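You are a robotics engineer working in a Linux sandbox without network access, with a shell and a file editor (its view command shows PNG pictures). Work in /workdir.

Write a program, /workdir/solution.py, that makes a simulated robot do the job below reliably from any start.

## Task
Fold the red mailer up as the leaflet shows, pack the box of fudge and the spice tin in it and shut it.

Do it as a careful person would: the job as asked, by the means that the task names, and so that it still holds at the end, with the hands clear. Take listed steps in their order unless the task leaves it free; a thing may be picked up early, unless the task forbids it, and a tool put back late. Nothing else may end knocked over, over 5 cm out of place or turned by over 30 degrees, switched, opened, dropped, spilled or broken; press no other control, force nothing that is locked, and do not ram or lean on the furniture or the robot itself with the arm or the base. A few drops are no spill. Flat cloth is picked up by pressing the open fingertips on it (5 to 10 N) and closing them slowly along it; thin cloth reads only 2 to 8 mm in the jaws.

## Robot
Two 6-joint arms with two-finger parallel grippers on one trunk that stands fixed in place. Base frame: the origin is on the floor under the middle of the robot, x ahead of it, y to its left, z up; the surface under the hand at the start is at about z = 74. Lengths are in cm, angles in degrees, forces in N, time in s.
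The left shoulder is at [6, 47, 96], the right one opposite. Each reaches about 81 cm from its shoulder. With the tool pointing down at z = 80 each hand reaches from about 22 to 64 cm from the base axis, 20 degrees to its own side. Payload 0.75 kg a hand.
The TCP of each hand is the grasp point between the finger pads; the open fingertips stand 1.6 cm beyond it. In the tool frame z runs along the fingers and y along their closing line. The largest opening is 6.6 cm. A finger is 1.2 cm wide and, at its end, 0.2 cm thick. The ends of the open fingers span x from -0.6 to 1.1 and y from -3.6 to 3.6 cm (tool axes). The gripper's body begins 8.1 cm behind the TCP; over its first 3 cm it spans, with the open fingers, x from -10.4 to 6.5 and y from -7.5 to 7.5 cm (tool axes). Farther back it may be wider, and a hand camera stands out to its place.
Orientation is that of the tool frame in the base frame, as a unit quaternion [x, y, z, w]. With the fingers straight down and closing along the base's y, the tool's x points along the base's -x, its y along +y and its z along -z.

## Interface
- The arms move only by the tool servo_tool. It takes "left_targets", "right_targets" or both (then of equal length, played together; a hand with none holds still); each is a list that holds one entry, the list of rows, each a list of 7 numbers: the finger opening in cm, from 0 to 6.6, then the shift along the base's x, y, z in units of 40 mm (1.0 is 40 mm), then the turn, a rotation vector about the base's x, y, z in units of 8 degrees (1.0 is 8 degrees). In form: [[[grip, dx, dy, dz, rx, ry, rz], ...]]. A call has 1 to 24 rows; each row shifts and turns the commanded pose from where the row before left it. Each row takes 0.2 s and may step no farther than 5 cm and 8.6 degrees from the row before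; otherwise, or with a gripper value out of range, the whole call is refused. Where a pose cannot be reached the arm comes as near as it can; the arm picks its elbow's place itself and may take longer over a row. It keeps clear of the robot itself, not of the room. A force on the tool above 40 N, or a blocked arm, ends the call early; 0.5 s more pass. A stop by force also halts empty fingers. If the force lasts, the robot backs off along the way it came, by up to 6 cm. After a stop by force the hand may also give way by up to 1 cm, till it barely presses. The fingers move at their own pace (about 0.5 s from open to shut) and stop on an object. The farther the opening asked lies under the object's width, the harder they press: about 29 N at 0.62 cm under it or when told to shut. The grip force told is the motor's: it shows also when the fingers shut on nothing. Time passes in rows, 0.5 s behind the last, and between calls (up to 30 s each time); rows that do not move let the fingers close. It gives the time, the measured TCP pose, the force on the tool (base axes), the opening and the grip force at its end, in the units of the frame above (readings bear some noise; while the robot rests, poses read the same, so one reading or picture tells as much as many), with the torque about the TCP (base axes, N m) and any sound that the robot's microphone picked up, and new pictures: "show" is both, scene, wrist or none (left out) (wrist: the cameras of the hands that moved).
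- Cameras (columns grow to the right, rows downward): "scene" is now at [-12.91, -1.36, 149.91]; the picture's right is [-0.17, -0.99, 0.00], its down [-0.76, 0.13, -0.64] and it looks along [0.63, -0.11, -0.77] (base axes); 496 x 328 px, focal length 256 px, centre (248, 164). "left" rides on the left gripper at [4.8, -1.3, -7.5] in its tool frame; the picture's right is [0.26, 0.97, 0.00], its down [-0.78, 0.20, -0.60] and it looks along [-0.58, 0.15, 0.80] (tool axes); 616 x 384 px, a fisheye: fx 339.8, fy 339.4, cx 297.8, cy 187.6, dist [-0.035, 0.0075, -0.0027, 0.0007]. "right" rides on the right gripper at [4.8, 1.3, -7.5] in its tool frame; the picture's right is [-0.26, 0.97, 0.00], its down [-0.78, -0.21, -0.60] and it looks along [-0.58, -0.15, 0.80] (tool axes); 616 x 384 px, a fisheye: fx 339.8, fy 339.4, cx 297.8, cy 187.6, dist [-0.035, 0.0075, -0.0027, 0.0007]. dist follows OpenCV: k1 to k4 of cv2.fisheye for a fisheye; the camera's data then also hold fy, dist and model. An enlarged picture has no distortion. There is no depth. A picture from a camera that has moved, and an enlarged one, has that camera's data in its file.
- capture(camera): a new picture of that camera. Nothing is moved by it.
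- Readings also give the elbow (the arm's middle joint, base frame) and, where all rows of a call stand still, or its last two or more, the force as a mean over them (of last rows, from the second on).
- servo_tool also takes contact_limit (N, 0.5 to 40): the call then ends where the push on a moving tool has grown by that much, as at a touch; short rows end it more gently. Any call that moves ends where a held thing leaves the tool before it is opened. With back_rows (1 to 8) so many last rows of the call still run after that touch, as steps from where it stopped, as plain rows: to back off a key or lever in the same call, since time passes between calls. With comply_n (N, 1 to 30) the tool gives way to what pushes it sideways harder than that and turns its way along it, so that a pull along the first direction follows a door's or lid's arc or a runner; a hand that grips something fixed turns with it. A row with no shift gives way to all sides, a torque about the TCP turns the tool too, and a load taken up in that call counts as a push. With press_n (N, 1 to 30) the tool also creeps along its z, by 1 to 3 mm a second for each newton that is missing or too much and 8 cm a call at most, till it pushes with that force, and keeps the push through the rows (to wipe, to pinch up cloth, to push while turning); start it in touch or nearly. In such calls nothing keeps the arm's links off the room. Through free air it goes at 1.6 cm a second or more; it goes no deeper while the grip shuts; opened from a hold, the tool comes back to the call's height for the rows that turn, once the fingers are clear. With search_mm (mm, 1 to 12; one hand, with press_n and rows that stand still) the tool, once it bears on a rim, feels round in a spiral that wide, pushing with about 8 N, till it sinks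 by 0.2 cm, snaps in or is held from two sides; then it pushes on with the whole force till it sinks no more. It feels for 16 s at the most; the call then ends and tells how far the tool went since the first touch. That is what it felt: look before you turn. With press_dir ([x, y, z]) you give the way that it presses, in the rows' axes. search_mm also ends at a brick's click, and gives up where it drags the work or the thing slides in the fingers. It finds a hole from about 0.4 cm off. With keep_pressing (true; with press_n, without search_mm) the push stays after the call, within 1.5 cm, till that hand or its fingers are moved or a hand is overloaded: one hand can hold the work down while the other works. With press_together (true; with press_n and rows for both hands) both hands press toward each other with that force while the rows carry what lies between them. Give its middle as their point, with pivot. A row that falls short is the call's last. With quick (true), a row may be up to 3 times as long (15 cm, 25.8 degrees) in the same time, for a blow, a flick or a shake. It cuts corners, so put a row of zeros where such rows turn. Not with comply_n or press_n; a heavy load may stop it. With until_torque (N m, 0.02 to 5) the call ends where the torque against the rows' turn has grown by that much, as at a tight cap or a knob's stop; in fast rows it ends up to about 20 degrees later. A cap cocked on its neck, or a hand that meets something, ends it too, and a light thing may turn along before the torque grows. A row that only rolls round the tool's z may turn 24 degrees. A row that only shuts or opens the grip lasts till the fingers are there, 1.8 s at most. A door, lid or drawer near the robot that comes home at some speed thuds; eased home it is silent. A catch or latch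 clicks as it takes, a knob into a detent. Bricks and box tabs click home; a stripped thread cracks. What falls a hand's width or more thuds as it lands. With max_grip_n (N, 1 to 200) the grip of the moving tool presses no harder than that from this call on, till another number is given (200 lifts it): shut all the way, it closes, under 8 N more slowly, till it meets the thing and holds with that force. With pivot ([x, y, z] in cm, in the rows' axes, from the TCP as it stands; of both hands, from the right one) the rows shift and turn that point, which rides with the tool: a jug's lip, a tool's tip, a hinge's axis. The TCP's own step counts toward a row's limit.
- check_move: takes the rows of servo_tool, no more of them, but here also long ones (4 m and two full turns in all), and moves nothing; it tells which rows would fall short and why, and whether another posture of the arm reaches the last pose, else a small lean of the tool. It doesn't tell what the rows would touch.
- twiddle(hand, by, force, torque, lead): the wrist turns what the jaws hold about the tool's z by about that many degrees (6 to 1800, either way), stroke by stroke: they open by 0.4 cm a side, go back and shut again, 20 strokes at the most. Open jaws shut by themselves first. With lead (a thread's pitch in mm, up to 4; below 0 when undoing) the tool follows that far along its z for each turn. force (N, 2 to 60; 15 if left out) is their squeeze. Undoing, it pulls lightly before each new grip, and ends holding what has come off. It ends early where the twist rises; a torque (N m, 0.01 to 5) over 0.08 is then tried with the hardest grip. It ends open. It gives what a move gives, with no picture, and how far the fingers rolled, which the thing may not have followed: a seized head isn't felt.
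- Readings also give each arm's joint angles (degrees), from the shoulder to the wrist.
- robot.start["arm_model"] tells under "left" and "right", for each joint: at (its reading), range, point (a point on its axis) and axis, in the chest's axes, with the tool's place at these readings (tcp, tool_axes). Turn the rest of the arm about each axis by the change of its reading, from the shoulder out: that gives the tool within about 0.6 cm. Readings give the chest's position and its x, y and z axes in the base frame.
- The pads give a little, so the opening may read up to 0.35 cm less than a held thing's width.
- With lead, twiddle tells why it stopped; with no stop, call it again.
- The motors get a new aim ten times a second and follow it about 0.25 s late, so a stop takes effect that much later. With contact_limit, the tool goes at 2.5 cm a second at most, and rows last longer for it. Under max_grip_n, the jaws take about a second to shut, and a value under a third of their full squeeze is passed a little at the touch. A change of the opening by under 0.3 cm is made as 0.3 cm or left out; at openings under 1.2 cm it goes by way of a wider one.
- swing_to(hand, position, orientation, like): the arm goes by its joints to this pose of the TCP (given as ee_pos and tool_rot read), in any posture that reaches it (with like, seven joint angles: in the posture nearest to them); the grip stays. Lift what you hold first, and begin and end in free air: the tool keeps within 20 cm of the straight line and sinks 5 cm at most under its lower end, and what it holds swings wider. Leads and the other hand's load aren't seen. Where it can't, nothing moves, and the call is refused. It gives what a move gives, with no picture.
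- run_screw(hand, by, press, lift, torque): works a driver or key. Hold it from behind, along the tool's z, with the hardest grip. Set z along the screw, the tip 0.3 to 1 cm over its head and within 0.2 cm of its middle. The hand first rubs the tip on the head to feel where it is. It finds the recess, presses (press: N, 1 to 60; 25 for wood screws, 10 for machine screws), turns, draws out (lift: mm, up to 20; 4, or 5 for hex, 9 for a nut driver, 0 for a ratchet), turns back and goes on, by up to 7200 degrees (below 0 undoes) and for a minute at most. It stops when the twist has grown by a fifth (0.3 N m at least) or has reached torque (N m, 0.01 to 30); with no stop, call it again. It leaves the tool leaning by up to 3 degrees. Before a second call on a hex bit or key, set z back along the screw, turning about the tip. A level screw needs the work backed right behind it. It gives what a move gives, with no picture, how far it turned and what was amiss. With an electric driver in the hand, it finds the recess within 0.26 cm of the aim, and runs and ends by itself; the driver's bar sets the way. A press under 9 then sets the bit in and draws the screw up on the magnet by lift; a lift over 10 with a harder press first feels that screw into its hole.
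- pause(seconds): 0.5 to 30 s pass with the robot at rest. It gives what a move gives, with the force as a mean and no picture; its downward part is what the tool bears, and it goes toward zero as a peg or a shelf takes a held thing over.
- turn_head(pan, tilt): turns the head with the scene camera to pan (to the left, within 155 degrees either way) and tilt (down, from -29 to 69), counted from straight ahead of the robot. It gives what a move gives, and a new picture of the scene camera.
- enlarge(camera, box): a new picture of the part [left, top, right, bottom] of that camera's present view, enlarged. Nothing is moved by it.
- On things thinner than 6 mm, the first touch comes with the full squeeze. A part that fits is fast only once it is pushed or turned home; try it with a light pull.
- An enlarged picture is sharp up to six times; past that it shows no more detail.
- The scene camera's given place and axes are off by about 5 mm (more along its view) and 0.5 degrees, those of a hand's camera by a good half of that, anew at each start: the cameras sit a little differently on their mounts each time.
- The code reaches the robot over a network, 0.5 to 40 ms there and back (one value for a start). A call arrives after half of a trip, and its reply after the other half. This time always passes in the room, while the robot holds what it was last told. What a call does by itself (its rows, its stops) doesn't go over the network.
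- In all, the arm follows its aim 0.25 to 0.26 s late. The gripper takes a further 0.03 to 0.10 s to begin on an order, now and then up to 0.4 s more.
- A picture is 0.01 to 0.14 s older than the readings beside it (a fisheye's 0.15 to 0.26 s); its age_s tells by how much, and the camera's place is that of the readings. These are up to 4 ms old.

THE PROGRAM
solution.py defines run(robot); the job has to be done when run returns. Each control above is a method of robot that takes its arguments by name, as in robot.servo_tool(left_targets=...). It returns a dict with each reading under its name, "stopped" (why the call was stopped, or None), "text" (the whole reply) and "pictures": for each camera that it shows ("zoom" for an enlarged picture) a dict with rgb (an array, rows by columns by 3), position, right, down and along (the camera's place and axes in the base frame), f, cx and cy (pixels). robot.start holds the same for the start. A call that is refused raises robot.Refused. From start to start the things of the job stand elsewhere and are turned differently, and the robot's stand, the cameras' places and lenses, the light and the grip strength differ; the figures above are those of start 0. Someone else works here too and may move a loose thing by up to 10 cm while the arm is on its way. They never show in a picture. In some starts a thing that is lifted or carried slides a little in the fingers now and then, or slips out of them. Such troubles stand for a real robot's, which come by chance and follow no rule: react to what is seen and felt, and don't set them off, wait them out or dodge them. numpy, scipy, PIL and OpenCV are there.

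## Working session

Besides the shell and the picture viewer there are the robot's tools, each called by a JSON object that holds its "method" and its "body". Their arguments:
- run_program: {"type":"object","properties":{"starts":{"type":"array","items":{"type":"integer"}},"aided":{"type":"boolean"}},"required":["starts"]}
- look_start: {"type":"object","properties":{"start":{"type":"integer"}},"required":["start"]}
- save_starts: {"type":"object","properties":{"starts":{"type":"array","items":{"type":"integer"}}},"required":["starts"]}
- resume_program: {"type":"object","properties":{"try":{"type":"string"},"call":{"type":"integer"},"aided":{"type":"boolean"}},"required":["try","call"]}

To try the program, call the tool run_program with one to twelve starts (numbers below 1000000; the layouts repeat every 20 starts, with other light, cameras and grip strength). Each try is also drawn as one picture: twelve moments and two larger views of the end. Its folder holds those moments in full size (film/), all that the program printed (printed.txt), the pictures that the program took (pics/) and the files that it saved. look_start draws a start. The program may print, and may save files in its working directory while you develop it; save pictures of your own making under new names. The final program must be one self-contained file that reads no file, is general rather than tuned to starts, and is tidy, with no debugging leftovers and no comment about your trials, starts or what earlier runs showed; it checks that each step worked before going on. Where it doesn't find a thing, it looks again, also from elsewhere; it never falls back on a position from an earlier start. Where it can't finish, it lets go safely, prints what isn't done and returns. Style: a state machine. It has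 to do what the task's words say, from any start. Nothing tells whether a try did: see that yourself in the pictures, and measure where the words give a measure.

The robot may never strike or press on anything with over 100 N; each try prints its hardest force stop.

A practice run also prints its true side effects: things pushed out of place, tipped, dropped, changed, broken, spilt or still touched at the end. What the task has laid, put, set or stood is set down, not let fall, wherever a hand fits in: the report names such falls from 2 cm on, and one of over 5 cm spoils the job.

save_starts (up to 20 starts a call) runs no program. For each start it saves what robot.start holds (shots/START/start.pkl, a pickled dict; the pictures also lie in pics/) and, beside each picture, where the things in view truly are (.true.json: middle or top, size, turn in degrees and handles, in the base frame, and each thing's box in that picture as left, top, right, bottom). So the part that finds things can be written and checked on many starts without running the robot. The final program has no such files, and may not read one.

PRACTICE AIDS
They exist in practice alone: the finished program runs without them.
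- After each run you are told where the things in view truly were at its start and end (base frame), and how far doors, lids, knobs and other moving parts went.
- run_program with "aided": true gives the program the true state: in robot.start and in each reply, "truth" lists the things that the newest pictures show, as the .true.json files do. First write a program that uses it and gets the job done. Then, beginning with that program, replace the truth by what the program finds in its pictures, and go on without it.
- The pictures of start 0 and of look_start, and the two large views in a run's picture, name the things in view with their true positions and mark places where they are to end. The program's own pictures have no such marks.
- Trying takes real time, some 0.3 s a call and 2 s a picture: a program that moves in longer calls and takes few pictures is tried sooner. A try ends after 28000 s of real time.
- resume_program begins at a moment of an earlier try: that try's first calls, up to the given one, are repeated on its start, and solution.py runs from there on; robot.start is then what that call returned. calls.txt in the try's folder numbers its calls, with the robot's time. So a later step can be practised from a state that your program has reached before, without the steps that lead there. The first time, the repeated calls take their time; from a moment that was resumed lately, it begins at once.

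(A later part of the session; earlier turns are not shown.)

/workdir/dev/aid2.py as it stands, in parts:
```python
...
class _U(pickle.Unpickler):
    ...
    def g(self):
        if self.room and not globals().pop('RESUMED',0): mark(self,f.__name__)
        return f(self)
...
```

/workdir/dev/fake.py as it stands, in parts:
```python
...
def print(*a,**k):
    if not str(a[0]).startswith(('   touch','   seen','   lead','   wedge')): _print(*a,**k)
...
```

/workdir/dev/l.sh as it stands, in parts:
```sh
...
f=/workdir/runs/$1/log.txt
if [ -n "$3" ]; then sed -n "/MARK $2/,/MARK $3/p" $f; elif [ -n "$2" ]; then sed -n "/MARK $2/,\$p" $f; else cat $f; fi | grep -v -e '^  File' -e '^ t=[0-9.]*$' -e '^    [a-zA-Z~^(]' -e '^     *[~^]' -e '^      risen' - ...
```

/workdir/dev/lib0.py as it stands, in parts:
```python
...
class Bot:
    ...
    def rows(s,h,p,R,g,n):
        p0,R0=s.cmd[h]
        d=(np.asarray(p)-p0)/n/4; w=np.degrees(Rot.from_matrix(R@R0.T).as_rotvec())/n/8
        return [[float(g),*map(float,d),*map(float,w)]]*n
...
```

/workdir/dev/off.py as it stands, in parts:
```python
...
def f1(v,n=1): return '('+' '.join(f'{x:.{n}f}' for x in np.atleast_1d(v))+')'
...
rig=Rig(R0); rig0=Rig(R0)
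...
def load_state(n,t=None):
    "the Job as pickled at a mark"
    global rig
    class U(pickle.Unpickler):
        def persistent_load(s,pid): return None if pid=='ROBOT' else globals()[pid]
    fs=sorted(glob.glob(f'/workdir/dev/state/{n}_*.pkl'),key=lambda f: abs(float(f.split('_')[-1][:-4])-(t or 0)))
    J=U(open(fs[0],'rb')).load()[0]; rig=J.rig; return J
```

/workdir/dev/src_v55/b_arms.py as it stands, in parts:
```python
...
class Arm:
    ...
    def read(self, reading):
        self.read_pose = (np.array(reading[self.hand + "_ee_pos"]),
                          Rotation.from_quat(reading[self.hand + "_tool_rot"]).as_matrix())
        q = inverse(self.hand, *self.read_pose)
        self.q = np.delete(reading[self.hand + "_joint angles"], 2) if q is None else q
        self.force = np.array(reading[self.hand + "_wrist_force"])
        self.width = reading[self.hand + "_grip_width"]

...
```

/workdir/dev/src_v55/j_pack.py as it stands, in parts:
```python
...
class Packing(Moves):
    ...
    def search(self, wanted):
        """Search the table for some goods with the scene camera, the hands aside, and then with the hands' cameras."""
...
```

```bash
cd /workdir; cat > dev/fudge.py <<'E'
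import re,sys,glob,numpy as np
def rel(M,F):
    a=np.radians(M[3]); d=np.array(F[:2])-M[:2]; u=d@[np.cos(a),np.sin(a)]; v=d@[-np.sin(a),np.cos(a)]; r=(F[3]-M[3])%180-90
    return u,v,r,v-4.9*np.cos(np.radians(r))-2.6*abs(np.sin(np.radians(r)))
for f in sorted(sum((glob.glob(f'/workdir/runs/{a}*/log.txt') for a in sys.argv[1:]),[])):
    s=open(f).read()
    if 'MARK shut_lid' not in s: continue
    M=F=None; rows=[]; on=False
    for l in s.split('\n'):
        m=re.search(r'M=\(([^)]*)\)',l); g=re.search(r'dge=\(([^)]*)\)',l)
        if m: M=np.array(eval(m.group(1)))
        if g: F=np.array(eval(g.group(1)))
        if 'MARK shut_lid' in l: on=True; rows.append(('|',None))
        if 'INJECT ' in l: rows.append(('INJ',None))
        if on and (m or g or len(rows)==1): rows.append((l[:10],rel(M,F)))
    out=[]; seg=[]
    for t,r in rows+[('|',None)]:
        if r is None:
            if seg: a=np.median(seg,0); out.append(f'u{a[0]:.1f} v{a[1]:.2f} r{a[2]:.0f} front{a[3]:.2f}')
            out.append(t); seg=[]
        else: seg.append(r)
    print(f.split('/')[3],' '.join(out)[:200], 'OK' if 'folded, packed' in s else 'FAIL')
E
python3 dev/fudge.py 052 053 059 060; grep -n "PACKED =" src/*.py; grep -n -A45 "def pack(" src/j_pack.py
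```

```text
052_start121 | u-3.9 v0.23 r-2 front-4.73 | OK
052_start122 | u-3.5 v0.27 r0 front-4.63 | OK
052_start123 | u-3.6 v0.31 r0 front-4.59 | OK
052_start125 | u-4.0 v0.26 r-1 front-4.68 | u-3.6 v0.05 r1 front-4.89 | OK
052_start126 | u-3.6 v0.22 r-1 front-4.73 | OK
052_start127 | u-3.7 v0.25 r0 front-4.65 | OK
052_start129 | u-3.5 v0.27 r0 front-4.66 | u-3.2 v0.10 r1 front-4.88 | OK
052_start131 | u-3.6 v0.26 r0 front-4.64 | OK
052_start134 | u-4.0 v0.23 r-1 front-4.72 | OK
052_start135 | u-3.7 v0.18 r0 front-4.72 | OK
052_start141 | u-3.6 v0.26 r-1 front-4.68 | u-3.7 v0.20 r-2 front-4.77 | OK
052_start145 | u-3.6 v0.28 r-1 front-4.65 | OK
053_start140 | u-3.9 v0.29 r0 front-4.62 | OK
053_start144 | u-3.8 v0.16 r-3 front-4.84 | OK
053_start148 | u-3.8 v0.18 r2 front-4.81 | OK
053_start149 | u-4.0 v0.26 r-1 front-4.69 | OK
053_start150 | u-3.8 v0.24 r0 front-4.67 | OK
053_start152 | u-3.9 v0.23 r-1 front-4.72 | FAIL
053_start153 | u-4.0 v0.20 r1 front-4.75 | OK
053_start154 | u-4.4 v0.29 r0 front-4.61 | OK
053_start157 | u-3.7 v0.29 r-1 front-4.65 | OK
059_start160 | u-3.6 v0.28 r0 front-4.62 INJ u-4.4 v-0.30 r0 front-5.20 | FAIL
059_start161 | u-3.8 v0.27 r0 front-4.64 | OK
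059_start162 | u-3.8 v0.25 r-2 front-4.72 INJ u-4.4 v-0.32 r0 front-5.22 | FAIL
059_start163 | u-3.7 v0.23 r-1 front-4.69 INJ u-4.3 v-0.32 r0 front-5.22 | u-4.1 v-0.26 r1 front-5.20 | u-4.2 v-0.31 r0 front-5.21 | FAIL
059_start164 | u-3.9 v0.26 r-1 front-4.68 | OK
059_start165 | u-3.9 v0.30 r0 front-4.60 INJ u-4.6 v-0.33 r0 front-5.23 | u-4.9 v-0.34 r0 front-5.24 | u-4.9 v-0.33 r1 front-5.25 | u-5.1 v-0.29 r0 front-5.19 | u-5.3 v-0.33 r0 front-5.23 | FAIL
059_start166 | u-3.7 v0.24 r-1 front-4.69 INJ u-4.6 v-0.26 r0 front-5.16 | FAIL
059_start167 | u-3.8 v0.31 r0 front-4.61 | OK
059_start168 | u-3.8 v0.17 r1 front-4.80 INJ u-3.9 v-0.28 r0 front-5.18 | FAIL
059_start172 | u-3.7 v0.29 r0 front-4.64 INJ u-4.0 v-0.27 r0 front-5.19 | FAIL
059_start178 | u-3.6 v0.27 r-1 front-4.65 INJ u-4.0 v-0.32 r0 front-5.22 | FAIL
059_start179 | u-3.9 v0.26 r0 front-4.66 | OK
060_start180 | u-3.6 v0.19 r1 front-4.78 INJ u-3.5 v0.24 r1 front-4.71 | u-3.5 v0.16 r2 front-4.83 | u-3.4 v0.02 r3 front-5.01 | u-3.2 v-0.18 r4 front-5.25 | u-3.1 v-0.12 r5 front-5.21 | FAIL
060_start183 | u-3.7 v0.30 r0 front-4.60 INJ u-3.7 v0.22 r0 front-4.70 | u-3.6 v0.18 r1 front-4.77 | OK
060_start187 | u-3.5 v0.29 r0 front-4.61 INJ u-3.4 v0.18 r0 front-4.72 | | | u-3.3 v0.18 r0 front-4.72 | u-2.9 v-0.22 r2 front-5.21 | FAIL
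060_start189 | u-3.9 v0.29 r-1 front-4.63 INJ u-3.9 v0.05 r-1 front-4.89 | u-4.0 v-0.01 r0 front-4.93 | u-3.8 v-0.06 r1 front-5.01 | FAIL
060_start190 | u-3.7 v0.23 r-2 front-4.72 INJ u-3.6 v0.18 r-2 front-4.81 | u-3.5 v0.13 r-1 front-4.82 | u-3.5 v0.05 r-1 front-4.89 | u-3.4 v-0.02 r0 front-4.92 | OK
060_start191 | u-3.9 v0.20 r2 front-4.76 | OK
060_start192 | u-3.9 v0.29 r0 front-4.63 INJ u-3.9 v0.19 r0 front-4.71 | u-3.8 v0.14 r0 front-4.78 | OK
060_start193 | u-3.7 v0.11 r1 front-4.83 INJ u-3.6 v0.03 r1 front-4.92 | u-3.6 v0.00 r1 front-4.94 | u-3.6 v0.06 r2 front-4.93 | OK
060_start194 | u-3.5 v0.23 r-2 front-4.75 | OK
060_start195 | u-3.7 v0.30 r0 front-4.61 INJ u-3.7 v0.25 r0 front-4.65 | u-3.6 v0.17 r1 front-4.78 | OK
060_start196 | u-3.8 v0.20 r-2 front-4.80 INJ u-3.9 v0.03 r-2 front-4.96 | u-3.8 v-0.01 r-2 front-5.00 | u-3.6 v-0.16 r-0 front-5.09 | u-3.6 v-0.24 r1 front-5.19 | u-3.5 v-0.32 r2 front-5.29 | FAIL
060_start197 | u-3.8 v0.24 r0 front-4.67 | OK
src/f_poses.py:35:PACKED = {FUDGE: (-3.3, 0.45, 9.0), TIN: (3.5, 0.4, -9.0)}
301:    def pack(self, grasp):
302-        """Take an item, lift it over the side wall and set it down in the box."""
303-        hand, goods = grasp.hand, grasp.item.goods
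304-        rig, arm, (U, V, _) = self.rig, self.rig[hand], self.mailer.axes.T
305-        self.pick(grasp)
306-        self.see_load()
307-        unpitch = next((a for a in (0, 5, 10, 15, 20, 25) for pose in [holding(self.load.held, packed(self.mailer, goods), a)]
308-                        if arm.can_reach([pose, moved(pose, 7 * UP)]) and pose[1][:, 2] @ V < sind(19)), 0)
309-
310-        def over(back, height, u=PACKED[goods][0]):
311-            return moved(holding(self.load.held, packed(self.mailer, goods, back), unpitch), height * UP + (u - PACKED[goods][0]) * U)
312-
313-        low, high = over(2.0, 3.0, 18 * MIRROR[hand]), over(2.0, 7.3, 16 * MIRROR[hand])
314-        self.bear(low if arm.can_reach([low]) else high)
315-        rig.line(hand, high, over(2.0, 7.3), step=2.0, free=True, carrying=True)
316-        self.look(hand, loose={"lid": 4, "back": 1.5})
317-        self.see_load()
318-        self.set_down(over(0.0, 7.3), over(0.0, 0.3))
319-        rig.line(hand, moved(arm.pose, -2.8 * arm.pose[1][:, 2]), free=True)
320-        self.note("let go")
321-        if goods is TIN:
322-            self.draw_tin(hand, -1.5 * U)
323-        rig.line(hand, moved(arm.pose, 1.5 * UP), moved(arm.pose, 6.0 * UP - 0.5 * V), free=True)
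324-        self.note("packed")
325-
326-    def draw_tin(self, hand, step):
327-        """From just over the packed tin: draw it up to the fudge with shut fingertips, out of the way of the lid's wing."""
328-        rig, arm = self.rig, self.rig[hand]
329-        over = tips_at(self.mailer.at(*PACKED[TIN][:2], CARD + TIN.height + 0.7), arm.pose[1])
330-        rig.line(hand, over, settle=3, free=True)
331-        self.push_down(hand, 3)
332-        self.note("on tin")
333-        rig.follow({hand: through([arm.pose, moved(arm.pose, step)], 0.3)}, settle=2, press_n=6, press_dir=[0.0, 0.0, -1.0])
334-        self.note("tin drawn")
335-
336-    def seen_in_box(self, goods):
337-        """Whether something pale lies on an item's half of the red floor."""
338-        m, side = self.mailer, np.sign(PACKED[goods][0])
339-        camera = self.eyes.zoom(m.at(0, 0, 3), 12)
340-        rgb = sample(camera["image"], project(camera, [[m.at(side * u, v, 2.2) for u in np.arange(0.8, 7, 0.4)] for v in np.arange(-1.5, 4.5, 0.4)]))
341-        print("   pale", f1(np.mean(rgb[..., 1] > 0.52 * rgb[..., 0]), 2))  # dev
342-        return np.mean(rgb[..., 1] > 0.52 * rgb[..., 0]) > 0.2
```

```bash
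cd /workdir; grep -n -A26 "def let_go\|def withdraw" src/h_moves.py | cut -d- -f2- | head -70
```

```text
101:    def withdraw(self, *hands):
        self.rise(*hands)
        goals = {hand: self.rest_pose(hand) for hand in hands}
        self.travel({hand: goal for hand, goal in goals.items() if steps_between(self.rig[hand].pose, goal, 2.0, 8.0) > 1})

    def come_down(self, poses, above=0.7, height=83.0):
        """Bring hands from above to a little over some poses."""
        self.travel({hand: moved(pose, UP * max(above + 1, height - (pose[0] + pose[1] @ TIP)[2])) for hand, pose in poses.items()})
        for gap, step in ((above + 1, 2.5), (above, 0.6)):
            self.rig.follow({hand: through([self.rig[hand].target, moved(pose, UP * gap)], step) for hand, pose in poses.items()}, free=True)

    def push_down(self, hand, force, **options):
        """Push straight down; the soft arm needs a command that slants toward its shoulder for that."""
        return self.rig.press(hand, force, unit(-UP + 0.3 * toward_shoulder(hand, self.rig[hand].tips)), **options)

    def hold_down(self, hand, force):
        """From a light touch, build up a push that lasts."""
        for _ in range(3):
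            if not (self.push_down(hand, force / 2, rows=4) or self.push_down(hand, force, keep_pressing=True)):
                return
        raise Trouble(f"the {hand} hand could not hold the mailer down")

    def touch(self, hand, wedged=False):
        """Lower the fingertips onto flat card, and correct the hand's own height by that; wedged fingers may stop short."""
        arm = self.rig[hand]
        for _ in range(3):
            self.push_down(hand, 4)
-
142:    def let_go(self, hand, opening=None, height=84.0):
        """Take the load off a hand, open it and lift it clear; one that points sideways first draws back."""
        arm = self.rig[hand]
        if arm.force[2] > 12:
            self.push_down(hand, 3)
        if opening is not None:
            self.open_fingers(hand, opening)
        backward = -arm.pose[1][:, 2]
        if backward[2] < 0.6:
            self.rig.line(hand, moved(arm.pose, 9 * backward), free=True)
        self.rise(hand, height=height)

    def pin(self, pin):
        """Hold the base down with shut fingertips."""
        self.come_down({pin.hand: pinning(self.mailer, pin)}, above=0.5)
        self.touch(pin.hand)
        self.hold_down(pin.hand, 21)
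        self.note("pinned")

    def clamp(self, hand):
        """Pinch what stands between the fingers, with their tips pressed on the base."""
        self.push_down(hand, 4)
        self.rig[hand].grip = SHUT
        self.push_down(hand, 5, rows=8, max_grip_n=200)
        self.hold_down(hand, 18)
        self.note("clamped")
```

```bash
cd /workdir; cat > dev/flaps.py <<'E'
import re,sys,glob,numpy as np
for f in sorted(sum((glob.glob(f'/workdir/runs/{a}*/log.txt') for a in sys.argv[1:]),[])):
    s=open(f).read()
    if 'MARK shut_lid' not in s: continue
    st={}; out=''; err=''
    for l in s.split('\n'):
        for k,v in re.findall(r'\| (flap|lid) (-?[\d.]+)',l): st[k]=float(v)
        m=re.search(r'ERR (\S+) (\S+) (\S+)',l)
        if m: err=','.join(m.groups())
        g=re.search(r'\| l \([^)]*\).*? g([\d.]+)',l)
        if g: st['g']=g.group(1)
        if 'MARK shut_lid' in l and out: out+=' ||'
        if l.startswith('flap t'): out+=f" F{st['flap']:.0f}"
        if l.startswith('wall top held') and out and out[-1]!='|': out+=f" W{st['flap']:.0f}/{st['lid']:.0f} [{err}]"
        if l.startswith('lowering'): out+=f" {st['flap']:.0f}/{st['lid']:.0f}"
        if l.startswith('INJ'): break
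    print(f.split('/')[3][:3],f.split('/')[3][9:],out[:150])
E
python3 dev/flaps.py 052 053 059 060; sed -n '/^reopened/,/MARK press_home/p' runs/060_start180/log.txt | sed -e 's/ e([-0-9. ]*)//g' -e 's/|| dge=([^)]*)//' -e 's/|| tin=([^)]*)//' -e 's/ mis=0.0[0-9]//' -e 's/| \(back\|front\) ear . [0-9.]* *//g' -e 's/| outer . [0-9.]* *//g' | grep -v sweeping | cut -c1-190 | head -32
```

```text
052 121  F122 W114/3 [-0.23,-0.08,-0.5] 115/51 115/62 114/74
052 122  F110 W104/4 [-0.18,-0.06,-1.0] 114/48 114/56 114/67
052 123  F116 W109/5 [0.43,-0.14,-0.4] 110/54 107/64 99/78
052 125  F111 || F110 W106/4 [-0.45,0.06,0.3] 110/48 110/59 108/68
052 126  F116 W108/4 [-0.26,0.29,-1.0] 115/48 115/59 115/69
052 127  F115 W107/4 [0.56,-0.32,-0.7] 115/49 115/59 112/72
052 129  F114 || F109 W105/6 [-0.13,0.05,-0.3] 112/50 112/60 106/73
052 131  F122 W112/3 [0.03,0.15,-0.2] 114/50 114/59 107/74
052 134  F116 W108/4 [0.14,0.07,-0.9] 115/50 115/59 113/71
052 135  F123 W112/2 [0.42,0.09,-0.5] 115/48 115/59 115/68
052 141  F118 W110/4 [-0.24,-0.28,-1.2] 115/52 115/61 106/73
052 145  F118 W112/3 [-0.31,0.27,0.0] 115/49 113/59 108/70
053 140  F110 W101/4 [0.26,-0.32,-1.1] 113/48 114/55 111/66
053 144  F111 W104/4 [0.18,0.34,0.4] 113/47 115/56 115/67
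053 148  F115 W108/4 [-0.72,0.12,0.5] 114/49 114/59 114/70
053 149  F118 W110/4 [-0.46,0.25,-0.1] 111/51 112/61 110/72
053 150  F114 W108/3 [-0.14,-0.19,-1.8] 114/47 112/57 111/67
053 152  F104 W93/4 [0.10,0.28,-0.5] 107/44 111/51 114/59
053 153  F118 W108/3 [-0.49,0.46,0.2] 115/50 115/57 115/71
053 154  F117 W108/4 [0.23,0.11,-0.8] 111/50 110/61 111/69
053 157  F116 W110/4 [-0.15,0.39,0.3] 115/48 115/60 115/71
059 160  F111 W104/4 [0.06,-0.25,-0.5] 114/47 113/57 113/66
059 161  F123 W113/3 [-0.36,0.07,-0.5] 115/50 115/62 115/71
059 162  F114 W106/4 [-0.14,-0.09,-0.9] 112/45 112/55 111/68
059 163  F115 W103/4 [0.27,-0.05,-0.8] 110/52 110/61 103/71
059 164  F109 W102/5 [-0.15,0.47,-0.5] 110/49 110/57 112/67
059 165  F116 W107/4 [-0.31,0.33,-0.1] 115/48 114/56 110/71
059 166  F121 W108/4 [-0.31,0.43,-0.8] 115/50 114/56 111/68
059 167  F111 W104/5 [0.19,-0.28,-4.2] 107/48 107/58 107/69
059 168  F118 W106/3 [-0.76,-0.04,0.2] 115/48 115/56 114/68
059 172  F121 W115/4 [-0.03,0.22,-0.2] 115/51 114/61 112/71
059 178  F117 W106/4 [-0.05,0.01,-0.4] 115/46 111/59 113/65
059 179  F117 W105/3 [-0.37,0.61,-0.6] 115/48 115/58 114/69
060 180  F104 W92/4 [0.33,-0.35,-0.8] 105/46 108/52 108/62
060 183  F118 W111/4 [0.17,-0.13,-1.2] 112/50 111/62 103/74
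060 187  F113 W104/3 [0.41,-0.43,-1.3]
060 189  F113 W108/3 [-0.53,0.22,-0.1] 111/51 111/60 108/72
060 190  F122 W113/2 [-0.27,-0.39,-0.8]
060 191  F113 W105/4 [0.04,0.21,-0.3] 114/48 114/59 114/67
060 192  F123 W113/4 [0.08,0.17,-0.0] 114/51 113/63 105/74
060 193  F115 W106/3 [-0.71,0.34,-0.4]
060 194  F113 W103/4 [0.12,0.03,-1.2] 112/48 114/56 114/67
060 195  F115 W107/5 [0.35,0.21,-0.1] 112/49 111/54 111/66
060 196  F117 W110/4 [-0.55,0.35,-3.2]
060 197  F122 W110/5 [-0.50,0.36,-2.0] 105/52 106/61 103/72
reopened t=1017.0 | l (39.53 19.72 19.07) F(2 -1 -2) g2.57 | r (32.05 -1.37 9.88) F(2 2 -2) g0.53   || M=(35.6, 9.9, 74.1, -98.0, 0) | back 89.6 | flap 61.4 | lid 0.0 
#### MARK shut_lid t 1027.5 call 609 wall 2705 cpu 25 (35.8 8.5 -100.3)
   look  35.96 9.35 -99.0 moved 0.12 0.83 1.3 n=[263]  ERR 0.36 -0.55 -1.0 
lid seen 96 0.24 t=1027.5 | l (31.09 31.79 19.62) F(3 -1 -0) g2.57 | r (31.09 -21.74 19.71) F(2 2 -1) g0.53
   look  35.94 9.39 -99.0 moved -0.02 0.03 0.0 n=[271]  ERR 0.34 -0.51 -1.0 lid -1/0.0
lid at t=1027.5
   look  35.95 9.39 -99.0 moved 0.00 0.00 -0.0 n=[276]  ERR 0.35 -0.51 -1.0 lid -1/0.0
   look  35.94 9.39 -99.0 moved -0.00 -0.00 0.0 n=[273]  ERR 0.34 -0.51 -1.0 lid -1/0.0
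   look  35.95 9.39 -99.1 moved 0.01 0.00 -0.1 n=[269]  ERR 0.35 -0.51 -1.1 lid -1/0.0
wing pinched t=1047.3 | r (40.55 3.66 12.73) F(4 2 -0) g0.40   || M=(36.0, 11.6, 74.2, -99.0, 0) | lid -1.6 | wing R 172.0
   look  36.27 11.02 -99.8 moved 0.32 1.63 -0.7 n=[257]  ERR 0.27 -0.58 -0.8 
   look  36.19 11.11 -100.6 moved -0.08 0.09 -0.8 n=[262]  ERR 0.29 -0.49 -0.6 lid -2/-1.6
   look  36.18 11.10 -100.6 moved -0.00 -0.01 -0.0 n=[265]  ERR 0.28 -0.50 -0.6 lid -2/-1.6
   look  36.19 11.10 -100.7 moved 0.00 0.01 -0.1 n=[257]  ERR 0.29 -0.50 -0.7 lid -2/-1.6
wing pinched t=1066.1 | l (42.52 14.75 12.86) F(3 -0 0) g0.63   || M=(36.0, 11.6, 74.2, -100.0, 0) | back 90.2 | lid -2.2 | wing L 172.0
lid left t=1069.6 | l (44.10 24.49 12.97) F(-3 -0 1) g5.02   || M=(36.1, 11.6, 74.2, -100.0, 0) | wing L 95.7
   look  36.37 11.09 -101.7 moved 0.19 -0.01 -0.9 n=[245]  ERR 0.27 -0.51 -1.7 
flap t=1088.4 | l (40.15 9.57 15.92) F(5 -4 2) g3.46 | r (40.23 3.68 12.97) F(-1 2 -3) g0.40   || M=(36.4, 11.6, 74.3, -102.0, 1) | flap 100.3 | lid 1.8
   wedge lag (0.12 -0.25 0.10)
lid left t=1092.2 | r (38.53 -4.47 12.62) F(2 2 -2) g4.98   || M=(37.0, 11.7, 74.1, -98.0, 0) | flap 92.3 | lid 6.2 | wing R 103.5
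   look  37.31 11.29 -99.3 moved 0.94 0.20 2.4 n=[213]  ERR 0.31 -0.41 -1.3 
   look r 37.34 11.33 -99.6 moved 0.03 0.04 -0.3 n=[159, 31] (0.40 -0.01 0.30) ERR 0.34 -0.37 -1.6  | flap 90.8
wall top held t=1103.3 | l (39.96 9.57 16.08) F(2 -0 1) g3.37 | r (33.99 3.42 7.49) F(-3 -8 16) g0.40   || M=(37.2, 12.0, 74.1, -99.0, 0) | flap 88.4 | lid 7.5 
   lead (0.19 0.38 -0.18)
lowering t=1109.9 | l (35.55 10.99 10.98) F(0 -4 2) g4.03   || M=(37.2, 12.1, 74.1, -99.0, 0) | flap 103.1 | lid 45.1
   lead (0.19 0.38 -0.18)
lowering t=1111.7 | l (35.47 11.12 9.52) F(-3 -2 6) g4.42  | flap 107.3 | lid 52.7
   lead (0.19 0.38 -0.18)
lowering t=1113.6 | l (35.68 11.10 7.92) F(-5 2 5) g5.45 || M=(37.3, 12.1, 74.1, -99.0, 0) | flap 109.0 | lid 60.5
shutting t=1115.2 | l (34.22 11.22 8.33) F(-0 1 2) g6.60 || M=(37.3, 12.2, 74.1, -99.0, 0) | back 91.2 | flap 73.3 | lid 62.7
shutting t=1116.7 | l (33.13 11.38 7.42) F(-0 1 3) g6.60  | flap 63.9 | lid 79.3
shutting t=1120.2 | r (33.48 1.02 10.06) F(2 4 -3) g0.43 || M=(37.2, 12.2, 74.1, -99.0, 0) | lid 80.1 
```

```bash
cd /workdir; sed -n '/def touch/,/def open_fingers/p' src/h_moves.py; cat > /tmp/t.py <<'E'
exec(open('/workdir/dev/off.py').read())
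import re
rows=[]
for f in sorted(sum((glob.glob(f'/workdir/runs/{a}*/log.txt') for a in ('052','053','059','060')),[])):
    s=open(f).read()
    if 'MARK shut_lid' not in s: continue
    n=int(f.split('start')[1].split('/')[0]); st={}; F=L=None
    for l in s.split('\n'):
        for k,v in re.findall(r'\| (flap|lid) (-?[\d.]+)',l): st[k]=float(v)
        if l.startswith('flap t'): F=st['flap']
        if l.startswith('lowering'): L=st['lid']
        if l.startswith('INJ'): break
    marks={k:float(t) for k,t in reversed(re.findall(r'#### MARK (\w+) t ([\d.]+)',s))}
    b=[load_state(n,marks[k]).rig['left'].base.copy() for k in ('front_ears','left_side','right_side','pack_goods','shut_lid')]
    z=-((F-115)*3.5+((L or 69.3+(F-115)*.45)-69.3)*4.9)*np.pi/180/2/0.92
    print(n,F,L,'dz %.2f'%z,'base z',f1([x[2] for x in b],2),'xy',f1(b[-1][:2],2)); rows.append([z,*[x[2] for x in b],*b[-1][:2]])
R=np.array(rows); print(np.corrcoef(R.T)[0], R[:,0].std())
for k in range(1,5): print(k,np.corrcoef(R[:,0],R[:,5]-R[:,k])[0,1],(R[:,0]+(R[:,5]-R[:,k])).std(),(R[:,0]-(R[:,5]-R[:,k])).std())
print((R[:,0]+R[:,5]).std(),(R[:,0]-R[:,5]).std())
E
python3 /tmp/t.py
```

```text
    def touch(self, hand, wedged=False):
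        """Lower the fingertips onto flat card, and correct the hand's own height by that; wedged fingers may stop short."""
        arm = self.rig[hand]
        for _ in range(3):
            self.push_down(hand, 4)
            R = arm.pose[1]
            error = TABLE + CARD - (arm.tips[2] - 0.5 * abs(R[2, 0]) - (arm.width / 2 + 0.1) * abs(R[2, 1]))
            print("   touch", hand, f1(error, 2))  # dev
            if error > -0.9 - wedged:
                arm.base[2] += np.clip(error, -0.5 if wedged else -0.9, 0.8)
                return
        raise Trouble(f"something is in the way of the {hand} fingertips")

    def open_fingers(self, hand, opening):
121 122.2 73.5 dz -0.43 base z (0.03 0.48 -0.19 -0.19 0.25) xy (-0.04 0.61)
122 110.0 67.0 dz 0.27 base z (0.11 0.34 -0.87 -0.87 -0.03) xy (-0.09 0.12)
123 116.1 77.5 dz -0.42 base z (0.03 0.31 -0.16 -0.16 0.28) xy (-0.18 -0.09)
125 110.3 67.6 dz 0.24 base z (-0.03 0.32 0.22 0.22 -0.22) xy (-0.08 0.21)
126 116.4 68.7 dz -0.02 base z (0.07 0.30 -0.23 -0.23 0.12) xy (-0.36 0.45)
127 114.6 72.0 dz -0.11 base z (0.01 0.26 -0.21 -0.21 0.18) xy (-0.01 0.09)
129 109.0 72.7 dz 0.04 base z (-0.15 0.22 -0.28 -0.28 -0.08) xy (-0.03 0.27)
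131 121.5 73.9 dz -0.43 base z (-0.01 0.17 0.22 0.22 0.22) xy (0.20 -0.15)
134 116.3 71.4 dz -0.14 base z (-0.11 0.22 0.14 0.14 0.03) xy (-0.24 -0.21)
135 122.9 68.5 dz -0.23 base z (-0.25 0.22 -0.01 -0.01 -0.27) xy (-0.67 0.89)
141 118.0 72.9 dz -0.27 base z (-0.03 0.28 0.06 0.06 0.09) xy (0.43 0.98)
145 117.8 70.5 dz -0.15 base z (-0.15 0.21 -0.26 -0.26 -0.10) xy (-0.09 0.02)
140 110.2 66.2 dz 0.30 base z (0.14 0.48 -0.11 -0.11 -0.11) xy (-0.26 0.20)
144 110.7 67.1 dz 0.25 base z (0.15 0.56 0.02 0.02 -0.13) xy (0.12 0.27)
148 115.1 69.7 dz -0.02 base z (0.05 0.35 0.08 0.08 0.08) xy (0.10 0.30)
149 118.4 71.6 dz -0.22 base z (-0.12 0.37 0.12 0.12 0.04) xy (-0.27 -0.14)
150 113.8 66.7 dz 0.16 base z (-0.05 0.16 0.09 0.09 -0.10) xy (-0.30 0.34)
152 103.5 59.3 dz 0.85 base z (-0.02 0.51 -0.92 -0.92 -0.92) xy (0.16 -0.43)
153 118.2 70.9 dz -0.18 base z (-0.01 0.43 -0.14 -0.14 0.11) xy (-0.21 0.13)
154 117.0 69.1 dz -0.06 base z (-0.07 0.31 -0.13 -0.13 -0.04) xy (-0.25 -0.44)
157 116.2 70.8 dz -0.11 base z (-0.21 0.01 -0.27 -0.27 -0.08) xy (0.05 0.42)
160 111.2 66.3 dz 0.27 base z (-0.05 0.18 0.06 0.06 -0.26) xy (-0.33 0.29)
161 123.0 71.0 dz -0.34 base z (0.01 0.29 -0.06 -0.06 0.27) xy (-0.15 0.46)
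162 114.4 68.5 dz 0.06 base z (-0.00 0.47 -0.03 -0.03 -0.13) xy (-0.27 0.42)
163 114.8 71.2 dz -0.08 base z (-0.03 0.35 -0.26 -0.26 -0.04) xy (-0.42 0.98)
164 109.1 66.7 dz 0.32 base z (0.12 0.54 -0.22 -0.22 -0.16) xy (0.21 -0.13)
165 116.5 71.2 dz -0.14 base z (0.02 0.40 -0.09 -0.09 -0.14) xy (-0.34 0.03)
166 120.8 68.5 dz -0.16 base z (0.03 0.20 0.13 0.13 0.07) xy (-0.46 0.13)
167 111.2 68.6 dz 0.16 base z (0.01 0.15 -0.31 -0.31 -0.20) xy (-0.14 -0.38)
168 117.6 68.0 dz -0.03 base z (-0.04 0.42 -0.25 -0.25 -0.25) xy (-0.04 0.46)
172 120.6 70.8 dz -0.26 base z (-0.07 0.30 0.10 0.10 0.10) xy (0.06 -0.43)
178 117.0 65.0 dz 0.13 base z (-0.05 -0.03 -0.56 -0.56 -0.20) xy (-0.44 -0.02)
179 117.2 69.0 dz -0.06 base z (0.02 0.22 -0.07 -0.07 -0.10) xy (-0.48 0.74)
180 104.5 61.7 dz 0.70 base z (0.05 0.76 -0.86 -0.86 -0.86) xy (-0.05 0.18)
183 117.5 74.0 dz -0.30 base z (0.05 0.27 -0.28 -0.28 0.25) xy (-0.35 -0.03)
187 112.6 None dz 0.13 base z (0.07 -0.36 -0.24 -0.24 -0.15) xy (-0.22 0.09)
189 113.1 72.4 dz -0.08 base z (-0.10 0.22 -0.19 -0.19 -0.05) xy (-0.51 0.63)
190 122.0 None dz -0.38 base z (-0.11 0.12 -0.22 -0.22 -0.02) xy (0.02 -0.37)
191 113.0 67.3 dz 0.16 base z (-0.01 0.07 -0.07 -0.07 -0.07) xy (0.12 0.15)
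192 122.9 74.0 dz -0.48 base z (-0.00 0.32 0.15 0.15 0.22) xy (0.04 -0.69)
193 114.8 None dz 0.01 base z (0.05 0.41 -0.08 -0.08 0.03) xy (-0.04 0.15)
194 113.0 66.8 dz 0.18 base z (-0.14 0.47 -0.01 -0.01 -0.33) xy (-0.35 0.21)
195 115.0 66.3 dz 0.14 base z (-0.23 0.04 -0.47 -0.47 -0.27) xy (-0.25 0.77)
196 117.0 None dz -0.11 base z (0.08 0.19 0.31 0.31 0.31) xy (-0.05 0.49)
197 121.6 72.4 dz -0.36 base z (-0.24 -0.07 -0.23 -0.23 -0.05) xy (0.16 -0.01)
[ 1.    0.25  0.29 -0.52 -0.52 -0.82  0.02 -0.01] 0.27784394704342114
1 -0.9094627977824135 0.11566622136057447 0.5128134854586408
2 -0.7506623749497443 0.22599944173685638 0.5788407254707209
3 -0.25490820614767923 0.3155955393932075 0.40813724903440524
4 -0.25490820614767923 0.3155955393932075 0.40813724903440524
0.15823585350753644 0.4976191611392647
```

```bash
cd /workdir; cat > /tmp/t.py <<'E'
exec(open('/workdir/dev/off.py').read())
import re
rows=[]
for f in sorted(sum((glob.glob(f'/workdir/runs/{a}*/log.txt') for a in ('052','053','059','060')),[])):
    s=open(f).read()
    if 'MARK shut_lid' not in s: continue
    n=int(f.split('start')[1].split('/')[0]); st={}; F=L=None
    for l in s.split('\n'):
        for k,v in re.findall(r'\| (flap|lid) (-?[\d.]+)',l): st[k]=float(v)
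        if l.startswith('flap t'): F=st['flap']
        if l.startswith('lowering'): L=st['lid']
        if l.startswith('INJ'): break
    if L is None: continue
    marks={k:float(t) for k,t in reversed(re.findall(r'#### MARK (\w+) t ([\d.]+)',s))}
    b=[load_state(n,marks[k]).rig['left'].base.copy() for k in ('front_ears','back_ears','left_side','shut_lid')]
    a=(F-115)*3.5*np.pi/180; c=(L-69.3)*4.9*np.pi/180
    rows.append([(a-c)/0.8,F,L,b[3][0]-0.15*b[3][1],b[1][0]-0.15*b[1][1],b[3][2]-b[0][2],b[0][2]])
R=np.array(rows); print(np.corrcoef(R.T)[0],R[:,0].std(),R[:,3].mean(),R[:,3].std())
for name,y in (('F',R[:,1]),('L',R[:,2])):
    A=np.column_stack([np.ones(len(R)),R[:,5],R[:,3],R[:,6]]); k=np.linalg.lstsq(A,y,rcond=None)[0]; print(name,k,(y-A@k).std(),y.std())
    A=A[:,:2]; k=np.linalg.lstsq(A,y,rcond=None)[0]; r=y-A@k+k[0]; print(name,k,r.std(),r.min(),r.max())
E
python3 /tmp/t.py; grep -n "base" src/*.py | grep -v "^src/[a-z_]*.py:[0-9]*: *\(#\|\"\"\"\)" | cut -c1-170
```

```text
[ 1.    0.41 -0.44 -0.23 -0.2  -0.12 -0.2 ] 0.3048278643162523 -0.17491470627367695 0.2561215575911282
F [115.56  14.17  -1.66  -4.25] 2.8028266194433624 4.689699117302398
F [116.    14.66] 2.87364055134507 107.90162025021235 123.19357075469685
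L [70.2  12.12  1.07  2.9 ] 1.5825245492955593 3.4004373865707493
L [69.91 11.79] 1.637351994694514 66.75161521515334 74.54449344650574
src/b_arms.py:25:        self.zero, self.base, self.tool, self.mount = np.zeros(6), np.zeros(3), np.zeros(3), np.zeros(6)
src/b_arms.py:45:        return p + self.base + R @ self.tool, R
src/b_arms.py:49:        q = inverse(self.hand, p - self.base - R @ self.tool, R)
src/c_model.py:17:        "base": (None, None, None, both([(8.83, -5.4), (8.83, 5.4)])),
src/c_model.py:18:        "front": ("base", (0, -5.4), (-1, 0), both([(0.4, -10.85), (0.85, -11.2), (1.1, -11.9), (8.48, -11.9), (8.48, -5.4)])),
src/c_model.py:19:        "back": ("base", (0, 5.4), (1, 0), both([(8.48, 5.4), (8.48, 11.9)])),
src/c_model.py:30:            ("outer", "base", [(8.83, -5.52), (15.33, -5.52), (15.33, 5.52), (8.83, 5.52)]),
src/d_calib.py:152:            rig[hand].zero, rig[hand].base, rig[hand].tool = own[:6], own[6:9], own[9:12]
src/e_eyes.py:91:                arm.base = arm.base + shift[:3] + np.cross(np.radians(shift[3:]), arm.tips - view["position"])
src/h_moves.py:132:                arm.base[2] += np.clip(error, -0.5 if wedged else -0.9, 0.8)
src/h_moves.py:191:        spots = [("base", 0, 0), ("lid", 0, 17), ("flap", 0, 25)] + [(f"{name} {side}", s * u, v) for side, s in SIDES.items()
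src/h_moves.py:194:        for name, *spot in spots + [("base", -5.5, 0.5), ("base", 5.5, 0.5)]:
src/i_fold.py:216:        A wall that stays thick has its tabs caught on the base short of their slots, and is squeezed at its foot.
src/j_pack.py:79:        self.rig[hand].base[2] += np.clip(item.p[2] - seen.p[2], -0.5, 0.5)
```

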